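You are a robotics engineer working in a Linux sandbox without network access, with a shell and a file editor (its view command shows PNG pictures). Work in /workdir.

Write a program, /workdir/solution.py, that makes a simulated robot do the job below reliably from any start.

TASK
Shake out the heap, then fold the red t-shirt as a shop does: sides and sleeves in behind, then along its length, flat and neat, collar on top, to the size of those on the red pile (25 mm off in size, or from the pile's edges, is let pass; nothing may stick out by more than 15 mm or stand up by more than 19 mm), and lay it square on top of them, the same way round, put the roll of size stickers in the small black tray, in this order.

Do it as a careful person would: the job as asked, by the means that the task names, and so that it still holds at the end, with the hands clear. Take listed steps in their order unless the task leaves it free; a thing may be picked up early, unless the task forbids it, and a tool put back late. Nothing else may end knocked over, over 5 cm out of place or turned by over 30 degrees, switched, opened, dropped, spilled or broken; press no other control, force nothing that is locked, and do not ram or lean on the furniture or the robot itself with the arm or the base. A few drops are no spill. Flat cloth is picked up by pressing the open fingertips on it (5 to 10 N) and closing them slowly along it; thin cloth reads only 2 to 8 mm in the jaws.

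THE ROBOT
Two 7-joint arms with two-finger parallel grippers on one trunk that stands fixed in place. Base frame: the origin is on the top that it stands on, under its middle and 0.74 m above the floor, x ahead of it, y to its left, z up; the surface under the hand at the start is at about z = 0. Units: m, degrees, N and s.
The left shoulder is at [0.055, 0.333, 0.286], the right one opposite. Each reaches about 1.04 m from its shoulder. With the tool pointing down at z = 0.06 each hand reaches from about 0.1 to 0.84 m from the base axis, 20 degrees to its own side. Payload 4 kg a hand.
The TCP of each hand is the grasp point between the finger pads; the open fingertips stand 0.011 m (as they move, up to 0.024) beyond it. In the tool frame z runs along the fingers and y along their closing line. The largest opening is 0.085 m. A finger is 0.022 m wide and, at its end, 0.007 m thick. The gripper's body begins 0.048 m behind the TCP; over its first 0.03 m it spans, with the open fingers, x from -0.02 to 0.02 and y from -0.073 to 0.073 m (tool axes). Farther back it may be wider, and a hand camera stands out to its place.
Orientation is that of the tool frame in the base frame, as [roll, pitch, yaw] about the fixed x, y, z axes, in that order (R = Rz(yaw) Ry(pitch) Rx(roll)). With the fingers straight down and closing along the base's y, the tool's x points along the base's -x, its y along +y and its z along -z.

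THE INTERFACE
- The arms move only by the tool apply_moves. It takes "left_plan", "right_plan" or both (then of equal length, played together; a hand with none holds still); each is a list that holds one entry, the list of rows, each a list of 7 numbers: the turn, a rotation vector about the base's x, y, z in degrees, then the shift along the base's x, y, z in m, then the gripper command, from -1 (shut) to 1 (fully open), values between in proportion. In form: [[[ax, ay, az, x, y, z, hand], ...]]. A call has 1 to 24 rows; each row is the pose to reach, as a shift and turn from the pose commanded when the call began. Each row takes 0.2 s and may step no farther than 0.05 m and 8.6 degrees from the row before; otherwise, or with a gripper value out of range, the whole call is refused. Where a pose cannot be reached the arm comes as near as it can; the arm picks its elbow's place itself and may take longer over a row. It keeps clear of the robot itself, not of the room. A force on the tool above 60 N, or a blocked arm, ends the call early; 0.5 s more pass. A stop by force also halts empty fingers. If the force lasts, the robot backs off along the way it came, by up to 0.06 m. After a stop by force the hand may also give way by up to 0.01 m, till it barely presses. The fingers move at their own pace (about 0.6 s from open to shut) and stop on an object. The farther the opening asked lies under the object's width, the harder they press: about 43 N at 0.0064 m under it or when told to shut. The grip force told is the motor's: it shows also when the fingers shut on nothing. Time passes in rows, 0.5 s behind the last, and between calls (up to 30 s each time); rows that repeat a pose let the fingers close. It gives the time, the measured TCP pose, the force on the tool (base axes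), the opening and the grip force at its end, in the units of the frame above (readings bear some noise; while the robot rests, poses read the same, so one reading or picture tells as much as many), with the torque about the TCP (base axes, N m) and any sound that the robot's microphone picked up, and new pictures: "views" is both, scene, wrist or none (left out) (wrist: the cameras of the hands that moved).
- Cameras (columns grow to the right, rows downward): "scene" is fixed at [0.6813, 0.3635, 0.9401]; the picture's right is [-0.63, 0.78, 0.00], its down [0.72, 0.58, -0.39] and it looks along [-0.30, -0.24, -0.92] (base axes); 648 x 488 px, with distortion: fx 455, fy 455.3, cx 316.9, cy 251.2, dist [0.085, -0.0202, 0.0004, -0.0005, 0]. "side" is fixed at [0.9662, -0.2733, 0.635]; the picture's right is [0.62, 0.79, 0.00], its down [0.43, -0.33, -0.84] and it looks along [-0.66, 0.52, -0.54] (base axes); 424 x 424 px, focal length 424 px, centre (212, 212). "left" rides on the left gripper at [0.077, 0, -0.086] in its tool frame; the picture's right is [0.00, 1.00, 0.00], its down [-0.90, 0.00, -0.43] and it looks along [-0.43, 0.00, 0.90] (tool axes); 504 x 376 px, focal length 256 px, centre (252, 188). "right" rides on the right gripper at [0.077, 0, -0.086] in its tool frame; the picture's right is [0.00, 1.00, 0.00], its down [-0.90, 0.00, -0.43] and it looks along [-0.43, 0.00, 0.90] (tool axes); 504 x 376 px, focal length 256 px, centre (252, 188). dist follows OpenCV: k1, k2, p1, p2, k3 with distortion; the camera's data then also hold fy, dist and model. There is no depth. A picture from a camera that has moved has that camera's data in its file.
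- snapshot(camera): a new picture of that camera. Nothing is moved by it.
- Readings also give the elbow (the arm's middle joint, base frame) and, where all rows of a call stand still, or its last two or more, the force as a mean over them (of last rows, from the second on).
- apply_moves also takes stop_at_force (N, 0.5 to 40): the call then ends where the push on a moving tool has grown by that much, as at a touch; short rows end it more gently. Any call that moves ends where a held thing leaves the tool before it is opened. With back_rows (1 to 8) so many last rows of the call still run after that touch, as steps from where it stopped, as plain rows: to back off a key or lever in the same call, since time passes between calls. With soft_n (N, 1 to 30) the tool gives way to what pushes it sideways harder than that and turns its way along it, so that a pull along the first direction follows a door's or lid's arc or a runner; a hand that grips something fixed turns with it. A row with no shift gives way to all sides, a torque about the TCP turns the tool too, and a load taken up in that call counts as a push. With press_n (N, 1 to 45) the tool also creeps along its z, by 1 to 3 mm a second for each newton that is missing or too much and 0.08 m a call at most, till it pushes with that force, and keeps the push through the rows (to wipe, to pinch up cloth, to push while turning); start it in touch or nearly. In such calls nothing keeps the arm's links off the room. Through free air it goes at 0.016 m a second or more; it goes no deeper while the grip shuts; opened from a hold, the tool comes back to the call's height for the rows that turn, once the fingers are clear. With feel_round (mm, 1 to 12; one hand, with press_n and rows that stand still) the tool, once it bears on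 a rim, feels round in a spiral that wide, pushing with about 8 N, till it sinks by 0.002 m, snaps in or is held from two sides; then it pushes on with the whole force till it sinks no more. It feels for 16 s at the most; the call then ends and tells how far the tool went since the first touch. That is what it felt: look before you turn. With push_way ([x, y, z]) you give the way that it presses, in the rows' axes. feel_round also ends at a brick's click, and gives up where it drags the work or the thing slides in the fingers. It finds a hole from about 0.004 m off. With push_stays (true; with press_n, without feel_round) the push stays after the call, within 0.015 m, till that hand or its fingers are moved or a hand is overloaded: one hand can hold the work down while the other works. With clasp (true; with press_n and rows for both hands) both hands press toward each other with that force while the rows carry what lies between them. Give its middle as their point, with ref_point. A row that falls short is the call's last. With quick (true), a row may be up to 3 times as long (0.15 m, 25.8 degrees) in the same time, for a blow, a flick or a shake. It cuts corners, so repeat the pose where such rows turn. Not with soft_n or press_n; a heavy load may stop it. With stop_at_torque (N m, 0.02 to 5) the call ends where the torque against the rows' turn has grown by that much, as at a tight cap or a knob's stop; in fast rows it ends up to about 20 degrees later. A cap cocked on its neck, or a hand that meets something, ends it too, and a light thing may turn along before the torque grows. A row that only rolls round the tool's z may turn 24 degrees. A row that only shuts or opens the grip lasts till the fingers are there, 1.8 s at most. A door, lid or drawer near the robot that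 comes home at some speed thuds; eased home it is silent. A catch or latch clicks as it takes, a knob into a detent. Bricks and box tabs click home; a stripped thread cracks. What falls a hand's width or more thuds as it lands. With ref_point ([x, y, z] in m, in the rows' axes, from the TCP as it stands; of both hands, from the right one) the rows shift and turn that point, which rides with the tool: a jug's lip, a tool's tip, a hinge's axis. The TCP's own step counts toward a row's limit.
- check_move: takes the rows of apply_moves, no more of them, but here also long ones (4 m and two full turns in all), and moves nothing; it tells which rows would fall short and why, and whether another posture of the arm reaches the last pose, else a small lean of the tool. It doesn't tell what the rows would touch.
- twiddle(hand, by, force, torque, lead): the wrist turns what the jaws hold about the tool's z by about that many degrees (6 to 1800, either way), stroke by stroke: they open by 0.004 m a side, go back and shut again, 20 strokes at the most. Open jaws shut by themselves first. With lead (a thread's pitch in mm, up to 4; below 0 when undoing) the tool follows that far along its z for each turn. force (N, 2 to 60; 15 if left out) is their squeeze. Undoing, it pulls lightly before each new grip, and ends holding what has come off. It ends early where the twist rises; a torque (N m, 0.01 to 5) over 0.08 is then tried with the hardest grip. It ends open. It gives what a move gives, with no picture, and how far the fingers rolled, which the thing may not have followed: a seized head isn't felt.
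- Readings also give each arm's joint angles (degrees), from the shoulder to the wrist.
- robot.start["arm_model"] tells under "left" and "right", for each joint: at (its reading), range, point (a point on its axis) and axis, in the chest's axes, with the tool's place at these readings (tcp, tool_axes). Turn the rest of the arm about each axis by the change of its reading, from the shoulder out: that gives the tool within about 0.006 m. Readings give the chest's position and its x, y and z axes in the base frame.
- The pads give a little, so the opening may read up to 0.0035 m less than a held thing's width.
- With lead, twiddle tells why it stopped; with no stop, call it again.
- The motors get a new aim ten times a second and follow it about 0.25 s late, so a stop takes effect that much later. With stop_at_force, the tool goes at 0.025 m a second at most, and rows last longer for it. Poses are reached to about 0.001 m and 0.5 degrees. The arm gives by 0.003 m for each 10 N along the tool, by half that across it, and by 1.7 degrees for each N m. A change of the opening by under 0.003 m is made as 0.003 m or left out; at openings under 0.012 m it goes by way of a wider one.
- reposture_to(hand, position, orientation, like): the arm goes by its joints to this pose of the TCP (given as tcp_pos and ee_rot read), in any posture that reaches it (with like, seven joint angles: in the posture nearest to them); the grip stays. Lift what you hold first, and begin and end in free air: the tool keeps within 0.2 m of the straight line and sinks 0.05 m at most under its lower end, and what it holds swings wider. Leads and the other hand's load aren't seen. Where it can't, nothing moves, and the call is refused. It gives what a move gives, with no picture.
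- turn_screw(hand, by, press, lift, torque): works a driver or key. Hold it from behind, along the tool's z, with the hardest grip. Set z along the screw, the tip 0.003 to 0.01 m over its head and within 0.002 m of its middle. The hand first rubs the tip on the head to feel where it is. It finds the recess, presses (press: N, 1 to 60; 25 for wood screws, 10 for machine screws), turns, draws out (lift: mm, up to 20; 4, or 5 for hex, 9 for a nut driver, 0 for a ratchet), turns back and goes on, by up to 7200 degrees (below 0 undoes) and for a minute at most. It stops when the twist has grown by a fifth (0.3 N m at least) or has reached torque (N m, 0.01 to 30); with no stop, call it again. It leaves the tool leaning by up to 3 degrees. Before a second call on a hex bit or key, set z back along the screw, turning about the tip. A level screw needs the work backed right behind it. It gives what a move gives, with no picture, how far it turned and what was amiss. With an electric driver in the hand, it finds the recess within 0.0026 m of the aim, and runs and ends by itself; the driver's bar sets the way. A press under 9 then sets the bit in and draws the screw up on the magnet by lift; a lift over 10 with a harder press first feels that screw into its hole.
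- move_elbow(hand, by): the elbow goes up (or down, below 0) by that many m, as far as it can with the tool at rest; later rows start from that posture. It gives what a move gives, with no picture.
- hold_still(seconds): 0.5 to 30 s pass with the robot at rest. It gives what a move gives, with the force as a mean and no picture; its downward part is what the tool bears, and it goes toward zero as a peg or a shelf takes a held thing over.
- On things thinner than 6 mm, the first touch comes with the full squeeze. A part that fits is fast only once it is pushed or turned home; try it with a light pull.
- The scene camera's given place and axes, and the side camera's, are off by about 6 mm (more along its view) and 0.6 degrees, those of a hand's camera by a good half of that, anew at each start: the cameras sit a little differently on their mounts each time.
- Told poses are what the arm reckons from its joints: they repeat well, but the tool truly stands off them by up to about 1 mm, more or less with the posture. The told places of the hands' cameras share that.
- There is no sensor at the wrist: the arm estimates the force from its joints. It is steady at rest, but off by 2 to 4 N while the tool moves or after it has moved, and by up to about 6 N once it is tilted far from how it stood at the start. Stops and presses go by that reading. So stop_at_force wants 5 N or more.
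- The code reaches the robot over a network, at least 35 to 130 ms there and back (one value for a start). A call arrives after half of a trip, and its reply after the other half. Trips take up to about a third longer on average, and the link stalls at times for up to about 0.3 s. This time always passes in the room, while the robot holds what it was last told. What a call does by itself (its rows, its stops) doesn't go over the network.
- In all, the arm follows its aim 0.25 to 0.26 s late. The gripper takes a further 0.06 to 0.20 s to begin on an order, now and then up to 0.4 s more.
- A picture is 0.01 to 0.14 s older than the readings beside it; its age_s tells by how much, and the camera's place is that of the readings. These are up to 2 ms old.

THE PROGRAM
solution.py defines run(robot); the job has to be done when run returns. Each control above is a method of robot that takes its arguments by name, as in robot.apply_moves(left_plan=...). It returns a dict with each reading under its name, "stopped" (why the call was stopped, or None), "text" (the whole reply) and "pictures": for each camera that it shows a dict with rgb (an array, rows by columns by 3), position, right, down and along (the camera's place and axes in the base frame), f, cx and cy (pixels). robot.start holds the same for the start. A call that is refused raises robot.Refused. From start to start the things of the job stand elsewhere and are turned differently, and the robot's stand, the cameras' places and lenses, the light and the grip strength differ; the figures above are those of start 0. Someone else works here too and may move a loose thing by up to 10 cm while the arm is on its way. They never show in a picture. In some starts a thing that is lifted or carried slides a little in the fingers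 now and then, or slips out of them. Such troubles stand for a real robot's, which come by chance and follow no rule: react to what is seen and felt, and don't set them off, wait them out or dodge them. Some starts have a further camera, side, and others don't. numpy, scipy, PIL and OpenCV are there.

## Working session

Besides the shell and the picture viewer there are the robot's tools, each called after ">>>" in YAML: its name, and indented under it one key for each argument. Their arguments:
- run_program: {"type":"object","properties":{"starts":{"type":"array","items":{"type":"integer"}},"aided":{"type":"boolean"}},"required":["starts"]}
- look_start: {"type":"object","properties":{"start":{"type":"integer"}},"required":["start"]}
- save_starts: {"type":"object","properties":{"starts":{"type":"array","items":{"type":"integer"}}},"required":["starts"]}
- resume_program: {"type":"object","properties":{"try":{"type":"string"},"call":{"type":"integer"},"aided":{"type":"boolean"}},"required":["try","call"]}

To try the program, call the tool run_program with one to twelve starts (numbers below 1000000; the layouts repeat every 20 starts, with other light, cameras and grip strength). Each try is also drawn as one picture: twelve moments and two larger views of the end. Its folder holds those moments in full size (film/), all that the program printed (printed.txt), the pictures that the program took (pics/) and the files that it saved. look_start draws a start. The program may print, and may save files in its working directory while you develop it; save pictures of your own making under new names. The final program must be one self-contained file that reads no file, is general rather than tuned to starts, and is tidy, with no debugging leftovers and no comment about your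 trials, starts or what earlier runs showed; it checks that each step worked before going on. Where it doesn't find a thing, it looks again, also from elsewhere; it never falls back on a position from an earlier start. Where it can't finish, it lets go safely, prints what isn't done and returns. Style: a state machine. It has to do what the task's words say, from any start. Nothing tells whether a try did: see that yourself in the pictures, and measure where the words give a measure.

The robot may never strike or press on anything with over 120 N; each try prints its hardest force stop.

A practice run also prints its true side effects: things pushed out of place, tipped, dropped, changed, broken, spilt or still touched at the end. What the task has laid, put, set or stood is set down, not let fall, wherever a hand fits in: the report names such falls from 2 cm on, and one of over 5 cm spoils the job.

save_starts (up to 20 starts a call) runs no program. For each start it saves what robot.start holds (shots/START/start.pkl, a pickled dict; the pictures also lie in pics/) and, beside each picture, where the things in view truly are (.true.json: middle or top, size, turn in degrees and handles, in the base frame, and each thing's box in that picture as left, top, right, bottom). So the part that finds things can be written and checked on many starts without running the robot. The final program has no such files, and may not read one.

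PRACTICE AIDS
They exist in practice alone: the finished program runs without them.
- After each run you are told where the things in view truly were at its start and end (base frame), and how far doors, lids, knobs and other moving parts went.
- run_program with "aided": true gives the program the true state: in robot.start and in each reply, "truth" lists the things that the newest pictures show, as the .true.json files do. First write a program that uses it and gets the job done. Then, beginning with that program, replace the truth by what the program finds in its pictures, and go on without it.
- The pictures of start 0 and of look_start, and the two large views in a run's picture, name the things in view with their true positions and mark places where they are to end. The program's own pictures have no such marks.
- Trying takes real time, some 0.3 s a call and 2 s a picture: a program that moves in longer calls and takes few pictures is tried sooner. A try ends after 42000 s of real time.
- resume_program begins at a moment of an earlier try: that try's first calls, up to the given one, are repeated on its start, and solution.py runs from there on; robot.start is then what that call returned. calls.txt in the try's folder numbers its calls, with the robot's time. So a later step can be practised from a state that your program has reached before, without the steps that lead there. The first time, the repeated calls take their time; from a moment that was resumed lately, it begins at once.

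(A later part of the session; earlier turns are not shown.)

```bash
cd /workdir; ls runs | grep 017; cmp solution.py tmp/solution_017.py && echo same; cat vis3.py; ls runs/017_start80 runs/017_start80/pics
```

```text
017_start80
017_start81
017_start82
017_start84
017_start85
017_start87
017_start88
017_start92
017_start93
017_start95
017_start97
017_start99
same
"""stage pictures of runs >= 12"""
from vis import *
def L(run,s): return open(f'/workdir/runs/{run:03d}_start{s}/log.txt').read().split('\n')
def pile(run,s):
    v=[float(x) for x in re.findall(r'-?\d+\.\d+',[x for x in L(run,s) if x.startswith('found')][0])]
    return Box(v[2:4],along(v[4]),v[5],v[6])
def shot(run,s,tag,h,k=0):
    """the pair of pictures taken at the k-th log line with this tag"""
    ls=[l for l in L(run,s) if l.startswith(tag+' t=')]
    if not ls: return None
    tips={g:np.array(eval(re.search(r"\('%s', (\[.*?\])"%g[0],ls[k]).group(1))) for g in HANDS}
    for f in pics(run,s,'left'):
        if not os.path.exists(f.replace('left','right')): continue
        P={g:np.array(json.load(open(f.replace('left',g)[:-4]+'.json'))['position']) for g in HANDS}
        if all(abs(np.linalg.norm(P[g]-tips[g])-0.134)<0.004 for g in HANDS) and np.linalg.norm(P['left']-P['right'])<1.2 and int(os.path.basename(f)[:3])>40: return f
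def one(f,z,x,y,k,name,box=None):
    im=up(classes(View(load(f),0.085).plan(z))[0],x,y); im=cv2.resize(im,None,fx=k,fy=k,interpolation=cv2.INTER_CUBIC)
    if box: cv2.polylines(im,[np.round(np.array([[y[1]-c[1],x[1]-c[0]] for c in box.corners()])/CELL*k-k/2).astype(np.int32)],True,(0,255,0),1)
    return lab(im,name)
if __name__=='__main__':
    run,what=int(sys.argv[1]),sys.argv[2]; T=[]
    for s in (map(int,sys.argv[3:]) if len(sys.argv)>3 else runs(run)):
        if what in('strip','near') and (f:=shot(run,s,'sides in' if what=='strip' else 'near folded','left',0)):
            l,r=load(f)['position'],load(f.replace('left','right'))['position']; c=(l[1]+r[1])/2
            T.append(top(f,HANDS,0.004,(0.17,0.57) if what=='strip' else (0.17,0.8),(c-0.38,c+0.38),1.6 if what=='strip' else 1.2,str(s))); n=3 if what=='strip' else 4
        if what=='packet' and (f:=shot(run,s,'folded','left',0)):
            l=load(f)['position']; T.append(one(f,0.012,(l[0]-0.19,l[0]+0.19),(l[1]-0.22,l[1]+0.22),2.1,str(s))); n=4
        if what=='stack' and any(l.startswith('stacked') for l in L(run,s)) and (f:=pics(run,s,'right')[-1]):
            b=pile(run,s); p=b.middle; T.append(one(f,0.06,(p[0]-0.23,p[0]+0.23),(p[1]-0.21,p[1]+0.21),2.1,str(s),b)); n=4
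    grid(T,n)
runs/017_start80:
calls.txt
film
film.png
pics
printed.txt
solution.py

runs/017_start80/pics:
000_left.json
000_left.png
000_right.json
000_right.png
000_scene.json
000_scene.png
000_side.json
000_side.png
005_left.json
005_left.png
005_right.json
005_right.png
006_left.json
006_left.png
006_right.json
006_right.png
010_left.json
010_left.png
012_left.json
012_left.png
019_left.json
019_left.png
026_left.json
026_left.png
026_right.json
026_right.png
029_left.json
029_left.png
029_right.json
029_right.png
030_left.json
030_left.png
030_right.json
030_right.png
035_right.json
035_right.png
044_left.json
044_left.png
046_left.json
046_left.png
058_right.json
058_right.png
061_right.json
061_right.png
072_left.json
072_left.png
083_left.json
083_left.png
083_right.json
083_right.png
086_left.json
086_left.png
086_right.json
086_right.png
099_left.json
099_left.png
099_right.json
099_right.png
114_left.json
114_left.png
114_right.json
114_right.png
118_left.json
118_left.png
118_right.json
118_right.png
133_right.json
133_right.png
136_left.json
136_left.png
142_left.json
142_left.png
143_left.json
143_left.png
144_left.json
144_left.png
150_left.json
150_left.png
```

```bash
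cd /workdir; cat vis.py; wc -l solution.py; sed -n 1,420p solution.py
```

```text
import sys,time,re,ast,warnings; warnings.simplefilter('ignore')
from dev import *
for f in sorted(glob.glob('/workdir/src/[1-4]*.py')): exec(open(f).read())
def classes(plan):
    im=np.clip(plan.colour*[150,125,95],0,255).astype(np.uint8); c=im.copy()//2
    for m,col in((plan.red,(255,0,0)),(plan.yellow,(255,255,0)),(plan.teal,(0,255,255)),(plan.dark,(0,0,255)),(plan.bright,(255,255,255))): c[m]=col
    c[~plan.seen]//=3
    return im,c
def up(im,x=(0.0,1.0),y=(-0.85,1.05)):
    a=np.round(cells([[x[0],y[0]],[x[1],y[1]]])).astype(int); return np.ascontiguousarray(im[a[0,0]:a[1,0],a[0,1]:a[1,1]][::-1,::-1,::-1])
def pics(run,s,h): return sorted(glob.glob(f'/workdir/runs/{run:03d}_start{s}/pics/*_{h}.png'))
def pair(run,s,k,x=(0.1,0.85),y=None,z=0.005):
    """merged top view of the k-th reply that has both hand cameras"""
    F=[f for f in pics(run,s,'left') if os.path.exists(f.replace('left','right'))]
    P=Plan.merge([View(load(F[k].replace('left',h)),0.085).plan(z) for h in HANDS]); c=(load(F[k])['position'][1]+load(F[k].replace('left','right'))['position'][1])/2
    return lab(up(classes(P)[0],x,y or (c-0.44,c+0.44)),f'{s} {F[k][-12:-9]}')
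def pairs(run,s): return [f for f in pics(run,s,'left') if os.path.exists(f.replace('left','right'))]
def stage(run,s):
    """pictures by stage: near folded, sides in, turned over (scene), packet, over pile, on pile, stacked"""
    out={}; F=pairs(run,s); P={f:(load(f),load(f.replace('left','right'))) for f in F}
    looks=[f for f in F[4:] if all(0.5<p['position'][2]<0.56 for p in P[f]) and int(f[-12:-9])>55 and not os.path.exists(f.replace('left','scene'))]
    sc=[f for f in F if os.path.exists(f.replace('left','scene')) and int(f[-12:-9])>55]
    before=[f for f in looks if not sc or f<sc[0]]
    if before: out['near']=before[0]
    if len(before)>1: out['strip']=before[-1]
    if sc: out['turned']=sc[0]; out['packet']=[f for f in F if f>sc[0]][0]
    if len(sc)>2: out['over'],out['on']=sc[-2:]; out['stacked']=[f for f in F if f>sc[-1]][0]
    return out
def top(f,hands,z,x,y,k=2,name=''):
    P=Plan.merge([View(load(f.replace('left',h)),0.085).plan(z) for h in hands])
    return lab(cv2.resize(up(classes(P)[0],x,y),None,fx=k,fy=k),name)
def grid(T,n,path='/workdir/tmp/a.png'):
    h=min(t.shape[0] for t in T); w=min(t.shape[1] for t in T); T=[t[:h,:w] for t in T]; T+=[T[0]*0]*(-len(T)%n)
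    cv2.imwrite(path,np.vstack([np.hstack(T[i:i+n]) for i in range(0,len(T),n)]))
def runs(run): return sorted(int(d.split('start')[1]) for d in glob.glob(f'/workdir/runs/{run:03d}_start*'))
1465 solution.py
"""Shake out a red t-shirt, fold it, lay it on the red pile, then put the roll of stickers in the tray.

The states of the machine (class Job), in their usual order:
  survey, find_things               find the pile, the tray, the basket and the table's edge
  clear_roll, clear_tray            set both aside, to make room for the shirt
  gather, shake, spread             from the heap to a shirt that is held by a cuff and a corner of its hem
  take_shoulder, turn_over          lay it on its front
  fold_near, fold_far, fold_length  sides and sleeves in behind, then the collar end over onto the hem
  stack, inspect                    lay it on the pile and see that it lies square
  return_tray, stow_roll, check_roll, leave
A state that has not worked raises Trouble. It is then tried again, or one of start_over, draw_back,
take_off and give_up follows.
"""
from collections import Counter, namedtuple
from contextlib import suppress

import cv2
import numpy as np
from scipy import ndimage
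from scipy.spatial import cKDTree
from scipy.spatial.transform import Rotation

HANDS = ('left', 'right')
SIDE = {'left': 1.0, 'right': -1.0}
SHOULDER = {'left': np.array([0.06, 0.33, 0.286]), 'right': np.array([0.06, -0.33, 0.286])}
UPPER_ARM, FOREARM, WRIST_TO_TIP = 0.42, 0.314, 0.334
TIP = 0.024          # the shut fingertips stand this far beyond the TCP
WIDE = 0.085
POINT_DOWN = Rotation.from_euler('xyz', [180, 0, 180], degrees=True)


def unit(v):
    v = np.asarray(v, float)
    return v / (np.linalg.norm(v) + 1e-12)


def heading(v):
    return float(np.degrees(np.arctan2(v[1], v[0])))


def along(degrees):
    return np.array([np.cos(np.radians(degrees)), np.sin(np.radians(degrees))])


def normal(v):
    return np.array([-v[1], v[0]])


def wrap(angle, centre=0.0, period=360.0):
    return centre + (angle - centre + period / 2) % period - period / 2


def above(p, z):
    return np.array([p[0], p[1], z])


def tool_rotation(yaw, lean):
    """The tool pointing down, turned by yaw, then leaning by the level vector lean (degrees)."""
    tip = Rotation.from_rotvec(np.radians([lean[1], -lean[0], 0.0]))
    return tip * Rotation.from_euler('z', yaw, degrees=True) * POINT_DOWN


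def reaches(hand, p, leans):
    """For each lean: can the arm put its fingertips at p, with its elbow up?"""
    angle = np.radians(np.linalg.norm(leans, axis=1)) + 1e-9
    axis = np.c_[np.radians(leans) * (np.sin(angle) / angle)[:, None], -np.cos(angle)]
    wrist = p - WRIST_TO_TIP * axis - SHOULDER[hand]
    span, radius = np.linalg.norm(wrist, axis=1), np.hypot(wrist[:, 0], wrist[:, 1])
    bend = (span ** 2 + FOREARM ** 2 - UPPER_ARM ** 2) / (2 * span * FOREARM)
    slope = np.arctan2(wrist[:, 2], radius) - np.arccos(np.clip(bend, -1, 1))
    forearm = np.c_[wrist[:, :2] * (np.cos(slope) / radius)[:, None], np.sin(slope)]
    straight = (forearm * axis).sum(1) > np.cos(np.radians(108))
    return (span > 0.255) & (span < 0.715) & (radius > 0.10) & straight


LEAN_STEPS = np.array(sorted(np.arange(-45, 120, 0.5), key=abs))


def least_lean(hand, p, lean=(0.0, 0.0), way=None):
    """The lean nearest to the wanted one, changed along way, with which p is in reach (or None)."""
    outward = unit((p - SHOULDER[hand])[:2])
    way = outward if way is None else way * np.sign(way @ outward + 1e-9)
    leans = np.asarray(lean) + LEAN_STEPS[:, None] * way
    good = reaches(hand, p, leans)
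    return leans[good.argmax()] if good.any() else None


def wrist_roll(hand, p, yaw, lean):
    """About where the arm's last joint stands in this pose; it ends at 175 degrees either way."""
    wrist = (p - SHOULDER[hand])[:2] - WRIST_TO_TIP * np.radians(lean)
    return 180 + SIDE[hand] * (heading(wrist) - yaw + 0.3 * (lean @ normal(unit(wrist))))


def to(p=None, yaw=None, gap=None, lean=None, rows=1):
    """A waypoint of the fingertips; what is left out stays, but a new place is met upright if it can be."""
    if lean is None and p is not None:
        lean = (0.0, 0.0)
    return {'p': p, 'yaw': yaw, 'lean': lean, 'gap': gap, 'rows': rows}


class Arms:
    """Moves the fingertips of one or both hands through waypoints."""

    def __init__(self, robot):
        self.robot = robot
        self.reply = robot.start
        self.gap = {h: self.width(h) if self.width(h) > 0.016 else 0.0 for h in HANDS}

    def width(self, hand):
        return self.reply[hand + '_grip_width']

    def force(self, hand):
        return np.array(self.reply[hand + '_force'])

    def tcp(self, hand):
        turn = Rotation.from_euler('xyz', self.reply[hand + '_ee_rot'], degrees=True)
        return np.array(self.reply[hand + '_tcp_pos']), turn

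    def state(self, hand):
        """x, y, z of the fingertips, yaw, lean (two numbers) and opening."""
        p, turn = self.tcp(hand)
        axis = turn.apply([0, 0, 1])
        lean = unit(axis[:2]) * np.degrees(np.arccos(np.clip(-axis[2], -1, 1)))
        yaw = -np.degrees((tool_rotation(0, lean).inv() * turn).as_rotvec()[2])
        return np.r_[p + TIP * axis, wrap(yaw, 160 * SIDE[hand]), lean, self.gap[hand]]

    def tip(self, hand):
        return self.state(hand)[:3]

    def unwind(self, hand, state):
        """Go to a state in the elbow-up posture that all other moves count on."""
        azimuth = -SIDE[hand] * heading(state[:3] - SHOULDER[hand])
        like = [azimuth, 15, 0, 85, 0, 80, wrap(180 - azimuth - SIDE[hand] * state[3])]
        place, turn = self.pose(hand, state)
        self.reply = self.robot.reposture_to(hand=hand, position=place.tolist(), like=like,
                                             orientation=turn.as_euler('xyz', degrees=True).tolist())

    def keep_elbow_up(self, hand):
        """Bring back an elbow that has swung aside, if the hand is open and in free air; if need be farther from the shoulder."""
        for limit, radius in ((40, 0.0), (80, 0.42)):
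            state = self.state(hand)
            if abs(self.reply[hand + '_joint angles'][2]) < limit or state[6] < 0.06 or state[2] < 0.28:
                return
            outward = state[:2] - SHOULDER[hand][:2]
            state[:2] += unit(outward) * max(0.0, radius - np.linalg.norm(outward))
            with suppress(self.robot.Refused):
                self.unwind(hand, state)

    @staticmethod
    def pose(hand, state):
        lean = least_lean(hand, state[:3], state[4:6])
        turn = tool_rotation(state[3], state[4:6] if lean is None else lean)
        return state[:3] - TIP * turn.apply([0, 0, 1]), turn

    def leg(self, begin, end, step, turn, least):
        """Evenly spaced rows from one state of the hands to the next."""
        share = np.linspace(0, 1, 17)
        cost = np.full(len(share) - 1, 1e-6)
        for h in begin:
            poses = [self.pose(h, begin[h] + u * (end[h] - begin[h])) for u in share]
            cost = np.maximum(cost, [max(np.linalg.norm(b[0] - a[0]) / step, np.degrees((b[1] * a[1].inv()).magnitude()) / turn)
                                     for a, b in zip(poses, poses[1:])])
        total = np.r_[0, np.cumsum(cost)]
        count = max(least, int(np.ceil(total[-1])))
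        shares = np.interp(np.arange(1, count + 1) / count, total / total[-1], share)
        return [{h: begin[h] + u * (end[h] - begin[h]) for h in begin} for u in shares]

    def move(self, ways, speed=0.24, views=None, within=0.015, **options):
        """Run the waypoints of each hand in step. False if the move was stopped or fell short."""
        if not ways:
            return True
        ways = {h: w if isinstance(w, list) else [w] for h, w in ways.items()}
        quick = speed > 0.25
        now = {h: self.state(h) for h in ways}
        rows = []
        for i in range(max(len(w) for w in ways.values())):
            goal, least = {h: s.copy() for h, s in now.items()}, 1
            for h, way in ways.items():
                point = way[i] if i < len(way) else to()
                least = max(least, point['rows'])
                for key, part in (('p', slice(0, 3)), ('yaw', 3), ('lean', slice(4, 6)), ('gap', 6)):
                    if point[key] is not None:
                        goal[h][part] = point[key]
            rows += self.leg(now, goal, 0.2 * speed, 17.0 if quick else 7.6, least)
            now = goal
        if quick:
            options['quick'] = True
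        while rows:
            rows = self.play(rows, 3 if quick else 1, views, options)
            if self.reply['stopped']:
                return False
        return 'press_n' in options or all(np.linalg.norm(self.tip(h) - now[h][:3]) < within for h in ways)

    def play(self, rows, scale, views, options):
        """Send as many rows as one call takes; gives back the rest."""
        origin = {h: self.tcp(h) for h in rows[0]}
        last, plans, rest = dict(origin), {h: [] for h in origin}, list(rows)
        for _ in range(24):
            poses = {h: self.pose(h, rest[0][h]) for h in origin}
            turns = {h: (poses[h][1] * last[h][1].inv()).as_rotvec() for h in origin}
            excess = max(max(np.linalg.norm(poses[h][0] - last[h][0]) / 0.0498, np.degrees(np.linalg.norm(turns[h])) / 8.5)
                         for h in origin) / scale
            share = 1 / np.ceil(max(excess, 1))
            for h, (p, turn) in origin.items():
                last[h] = (last[h][0] + share * (poses[h][0] - last[h][0]), Rotation.from_rotvec(share * turns[h]) * last[h][1])
                self.gap[h] = rest[0][h][6]
                grip = np.clip(2 * self.gap[h] / WIDE - 1, -1, 1)
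                plans[h].append(np.r_[np.degrees((last[h][1] * turn.inv()).as_rotvec()), last[h][0] - p, grip].tolist())
            if share == 1:
                rest.pop(0)
            if not rest:
                options = dict(options, views=views) if views else options
                break
        self.reply = self.robot.apply_moves(**{h + '_plan': [plan] for h, plan in plans.items()}, **options)
        return rest


# ---------------------------------------------------------------- seeing

CELL = 0.0025
GRID_X, GRID_Y = np.meshgrid(np.arange(0.0, 1.0, CELL), np.arange(-0.85, 1.05, CELL), indexing='ij')
GRID = np.stack([GRID_X, GRID_Y], -1)
PILE_TOP, TRAY_SIZE, TRAY_TOP, ROLL_SIZE, ROLL_TOP, BASKET_TOP = 0.039, 0.11, 0.025, 0.052, 0.028, 0.10
SUN_OFFSET, WAVE_SLANT = 0.067, 1.8   # the print of a folded shirt: its sun from the middle, its waves from square


def cells(points):
    """Row and column of places on the table, as fractions."""
    return (np.asarray(points)[..., :2] - GRID[0, 0]) / CELL


def sample(layer, points):
    at = np.moveaxis(cells(points), -1, 0)
    return ndimage.map_coordinates(layer.astype(np.float32, copy=False), at, order=1, mode='nearest')


def disc(radius):
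    n = 2 * int(round(radius / CELL)) + 1
    return cv2.getStructuringElement(cv2.MORPH_ELLIPSE, (n, n))


def morph(mask, operation, radius):
    return cv2.morphologyEx(mask.astype(np.uint8), operation, disc(radius)) > 0


def polygon(points):
    mask = np.zeros(GRID_X.shape, np.uint8)
    cv2.fillPoly(mask, [np.round(cells(points)[:, ::-1]).astype(np.int32)], 1)
    return mask > 0


def blobs(mask, least_area):
    """The connected parts of a mask, largest first."""
    count, labels, stats, _ = cv2.connectedComponentsWithStats(mask.astype(np.uint8))
    order = sorted(range(1, count), key=lambda i: -stats[i, 4])
    return [labels == i for i in order if stats[i, 4] * CELL ** 2 >= least_area]


def outline(mask):
    found, _ = cv2.findContours(mask.astype(np.uint8), cv2.RETR_EXTERNAL, cv2.CHAIN_APPROX_NONE)
    return np.vstack(found)[:, 0, ::-1] * CELL + GRID[0, 0] if found else np.zeros((0, 2))


def filled(mask):
    found, _ = cv2.findContours(mask.astype(np.uint8), cv2.RETR_EXTERNAL, cv2.CHAIN_APPROX_SIMPLE)
    return cv2.drawContours(np.zeros(mask.shape, np.uint8), found, -1, 1, -1) > 0


def area(mask):
    return float(mask.sum()) * CELL ** 2


class View:
    """One picture of a hand's camera, its colours told against the table's."""

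    def __init__(self, picture, gap):
        self.origin = np.array(picture['position'], float)
        self.axes = np.array([picture['right'], picture['down'], picture['along']], float)
        self.focal, self.middle = picture['f'], np.array([picture['cx'], picture['cy']], float)
        rgb = cv2.GaussianBlur(np.asarray(picture['rgb'], np.float32), (0, 0), 0.6) + 6
        row, column = np.indices(rgb.shape[:2])
        ahead, aside = (row - self.middle[1]) / self.focal, np.abs(column - self.middle[0]) / self.focal
        clear = (ahead < 0.09) | ((gap > 0.08) & ((ahead < 0.14) | ((aside < 0.3) & (ahead < 0.62))))
        tone = self.tones(rgb)
        wood = clear & (np.abs(tone[..., 0] - 0.2) < 0.2) & (np.abs(tone[..., 1] - 0.35) < 0.22) & (rgb[..., 1] > 60)
        table = np.median(rgb[wood], axis=0) if wood.sum() > 500 else np.array([160.0, 130.0, 95.0])
        self.image = np.dstack([rgb / table, clear]).astype(np.float32)

    @staticmethod
    def tones(rgb):
        """Red over green, green over blue, and brightness, as logarithms."""
        r, g, b = np.moveaxis(np.log(np.maximum(rgb, 1e-3)), -1, 0)
        return np.stack([r - g, g - b, g], -1)

    def pixels(self, points):
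        local = (np.asarray(points) - self.origin) @ self.axes.T
        return self.middle + self.focal * local[..., :2] / np.maximum(local[..., 2:], 1e-3)

    def shadow(self, points, z=0.0):
        """Where points in the air seem to lie on the level z."""
        rays = np.asarray(points) - self.origin
        return (self.origin + rays * ((z - self.origin[2]) / np.minimum(rays[:, 2], -0.01))[:, None])[:, :2]

    def hide(self, points, radius=0.0):
        """Blind the view to all that the hull of these points covers."""
        depth = (np.asarray(points) - self.origin) @ self.axes[2]
        front = depth > 0.03
        rim = np.array([along(a) for a in range(0, 360, 45)])
        spots = self.pixels(np.asarray(points)[front])[:, None] + (self.focal * radius / depth[front])[:, None, None] * rim
        if front.any():
            clear = np.ascontiguousarray(self.image[..., 3])
            cv2.fillConvexPoly(clear, cv2.convexHull(np.clip(spots, -5000, 5000).reshape(-1, 2).astype(np.int32)), 0)
            self.image[..., 3] = clear

    def plan(self, z=0.0):
        """The picture as it looks from straight above, if all in it lay at the level z."""
        at = self.pixels(np.dstack([GRID, np.full(GRID_X.shape, z)])).astype(np.float32)
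        image = cv2.remap(self.image, at[..., 0], at[..., 1], cv2.INTER_LINEAR)
        slant = np.linalg.norm(GRID - self.origin[:2], axis=-1) / (self.origin[2] - z)
        return Plan(image[..., :3], (image[..., 3] > 0.99) & (slant < 1.6), slant)


class Plan:
    """A map of the table: which cells are seen, and their kinds of colour."""

    def __init__(self, colour, seen, slant):
        self.colour, self.seen, self.slant = colour, seen, slant
        warm, yellow, light = np.moveaxis(View.tones(colour), -1, 0)
        self.red = seen & (warm > 0.33) & (yellow < 0.25)
        self.yellow = seen & (((yellow > 0.4) & (light > -0.3)) | ((yellow > 0.17) & (light > 0.1)))
        self.teal = seen & (warm < -0.5)
        grey = seen & (warm < 0.2) & (warm + yellow < -0.24)
        self.dark = ((grey & (light < -0.1)) | (seen & (light < -1.05))) & ~self.teal & ~self.red
        self.bright = seen & (colour[..., 1] > 0.8) & ~self.teal & ~self.red

    @staticmethod
    def merge(plans):
        """Each cell from the view that sees it most nearly from above."""
        slants = np.array([np.where(p.seen, p.slant, np.inf) for p in plans])
        colour = np.take_along_axis(np.array([p.colour for p in plans]), slants.argmin(0)[None, ..., None], 0)[0]
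        return Plan(colour, np.isfinite(slants.min(0)), slants.min(0))

    def cloth(self):
        """All that is red shirt, with its print."""
        red = morph(self.red, cv2.MORPH_OPEN, CELL)
        near = cv2.distanceTransform((~red).astype(np.uint8), cv2.DIST_L2, 3) * CELL < 0.12
        inked = (self.yellow | self.teal | self.dark) & near
        parts = blobs(morph(red | inked, cv2.MORPH_CLOSE, 0.005), 0.0004)
        return filled(sum((p for p in parts if area(p & red) > 0.15 * area(p)), np.zeros(red.shape, int)) > 0)


class Box:
    """A rectangle on the table: its middle, the way from its collar to its foot, its length and width."""

    def __init__(self, middle, way, length, width):
        self.middle, self.way, self.length, self.width = np.asarray(middle), np.asarray(way), length, width

    @staticmethod
    def around(mask, way):
        """The rectangle that a mask fills, its length as near to way as can be."""
        points = GRID[mask]
        turn = cv2.minAreaRect(outline(mask).astype(np.float32))[2]
        way = along(wrap(turn, heading(way), 90))
        frame = np.array([way, normal(way)])
        low, high = np.percentile(points @ frame.T, [0.3, 99.7], axis=0)
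        return Box((low + high) / 2 @ frame, way, *(high - low + CELL))

    def at(self, down, across):
        return self.middle + down * self.way + across * normal(self.way)

    def local(self, points):
        return (np.asarray(points) - self.middle) @ np.array([self.way, normal(self.way)]).T

    def corners(self, margin=0.0):
        return np.array([self.at(a * (self.length / 2 + margin), b * (self.width / 2 + margin))
                         for a, b in ((-1, -1), (-1, 1), (1, 1), (1, -1))])

    def distance(self, points):
        """How far the nearest of these points lies outside."""
        return np.linalg.norm(np.maximum(np.abs(self.local(points)) - [self.length / 2, self.width / 2], 0), axis=-1).min()

    def edge(self, mask, seen, axis, sign, reach=0.05, span=0.8):
        """Where the mask ends along one side: rows of (place along that side, distance from the middle)."""
        half = np.array([self.length, self.width]) / 2
        places, depths = np.linspace(-span, span, 25) * half[1 - axis], half[axis] + np.arange(-reach, reach, 0.001)
        local = np.zeros((len(places), len(depths), 2))
        local[..., axis], local[..., 1 - axis] = sign * depths, places[:, None]
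        points = self.middle + local @ np.array([self.way, normal(self.way)])
        outside = sample(mask, points) < 0.5
        first = outside.argmax(1)
        good = (first > 0) & (sample(seen, points[np.arange(len(places)), np.minimum(first + 4, len(depths) - 1)]) > 0.9)
        return np.c_[places, depths[first]][good]

    def fitted(self, mask, seen):
        """This box set on the mask's straight sides and foot and on its collar's peaks; None if they are not seen."""
        box = self
        for _ in range(3):
            edges = {(axis, sign): box.edge(mask, seen, axis, sign) for axis in (0, 1) for sign in (-1, 1)}
            if min(len(e) for e in edges.values()) < 6:
                return None
            slopes = [(1 if axis else -1) * sign * (e[6:, 1] - e[:-6, 1]) / (e[6:, 0] - e[:-6, 0])
                      for (axis, sign), e in edges.items() if (axis, sign) != (0, -1)]
            collar, foot = np.percentile(edges[0, -1][:, 1], 92), np.median(edges[0, 1][:, 1])
            right, left = np.median(edges[1, -1][:, 1]), np.median(edges[1, 1][:, 1])
            way = along(heading(box.way) + np.degrees(np.median(np.concatenate(slopes + [[0.0]]))))
            box = Box(box.at((foot - collar) / 2, (left - right) / 2), way, collar + foot, left + right)
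        return box


def find_roll(view):
    """The middle of the white ring with its dark core."""
    plan = view.plan(ROLL_TOP)
    blue = np.where(plan.seen, np.log(np.maximum(plan.colour[..., 2], 1e-3)), 0).astype(np.float32)
    radius = np.hypot(*(np.indices((37, 37)) - 18)) * CELL

    def mean(layer, inner, outer):
        ring = ((radius >= inner) & (radius <= outer)).astype(np.float32)
        return cv2.filter2D(layer, -1, ring / ring.sum())

    ring = mean(blue, 0.015, 0.024)
```

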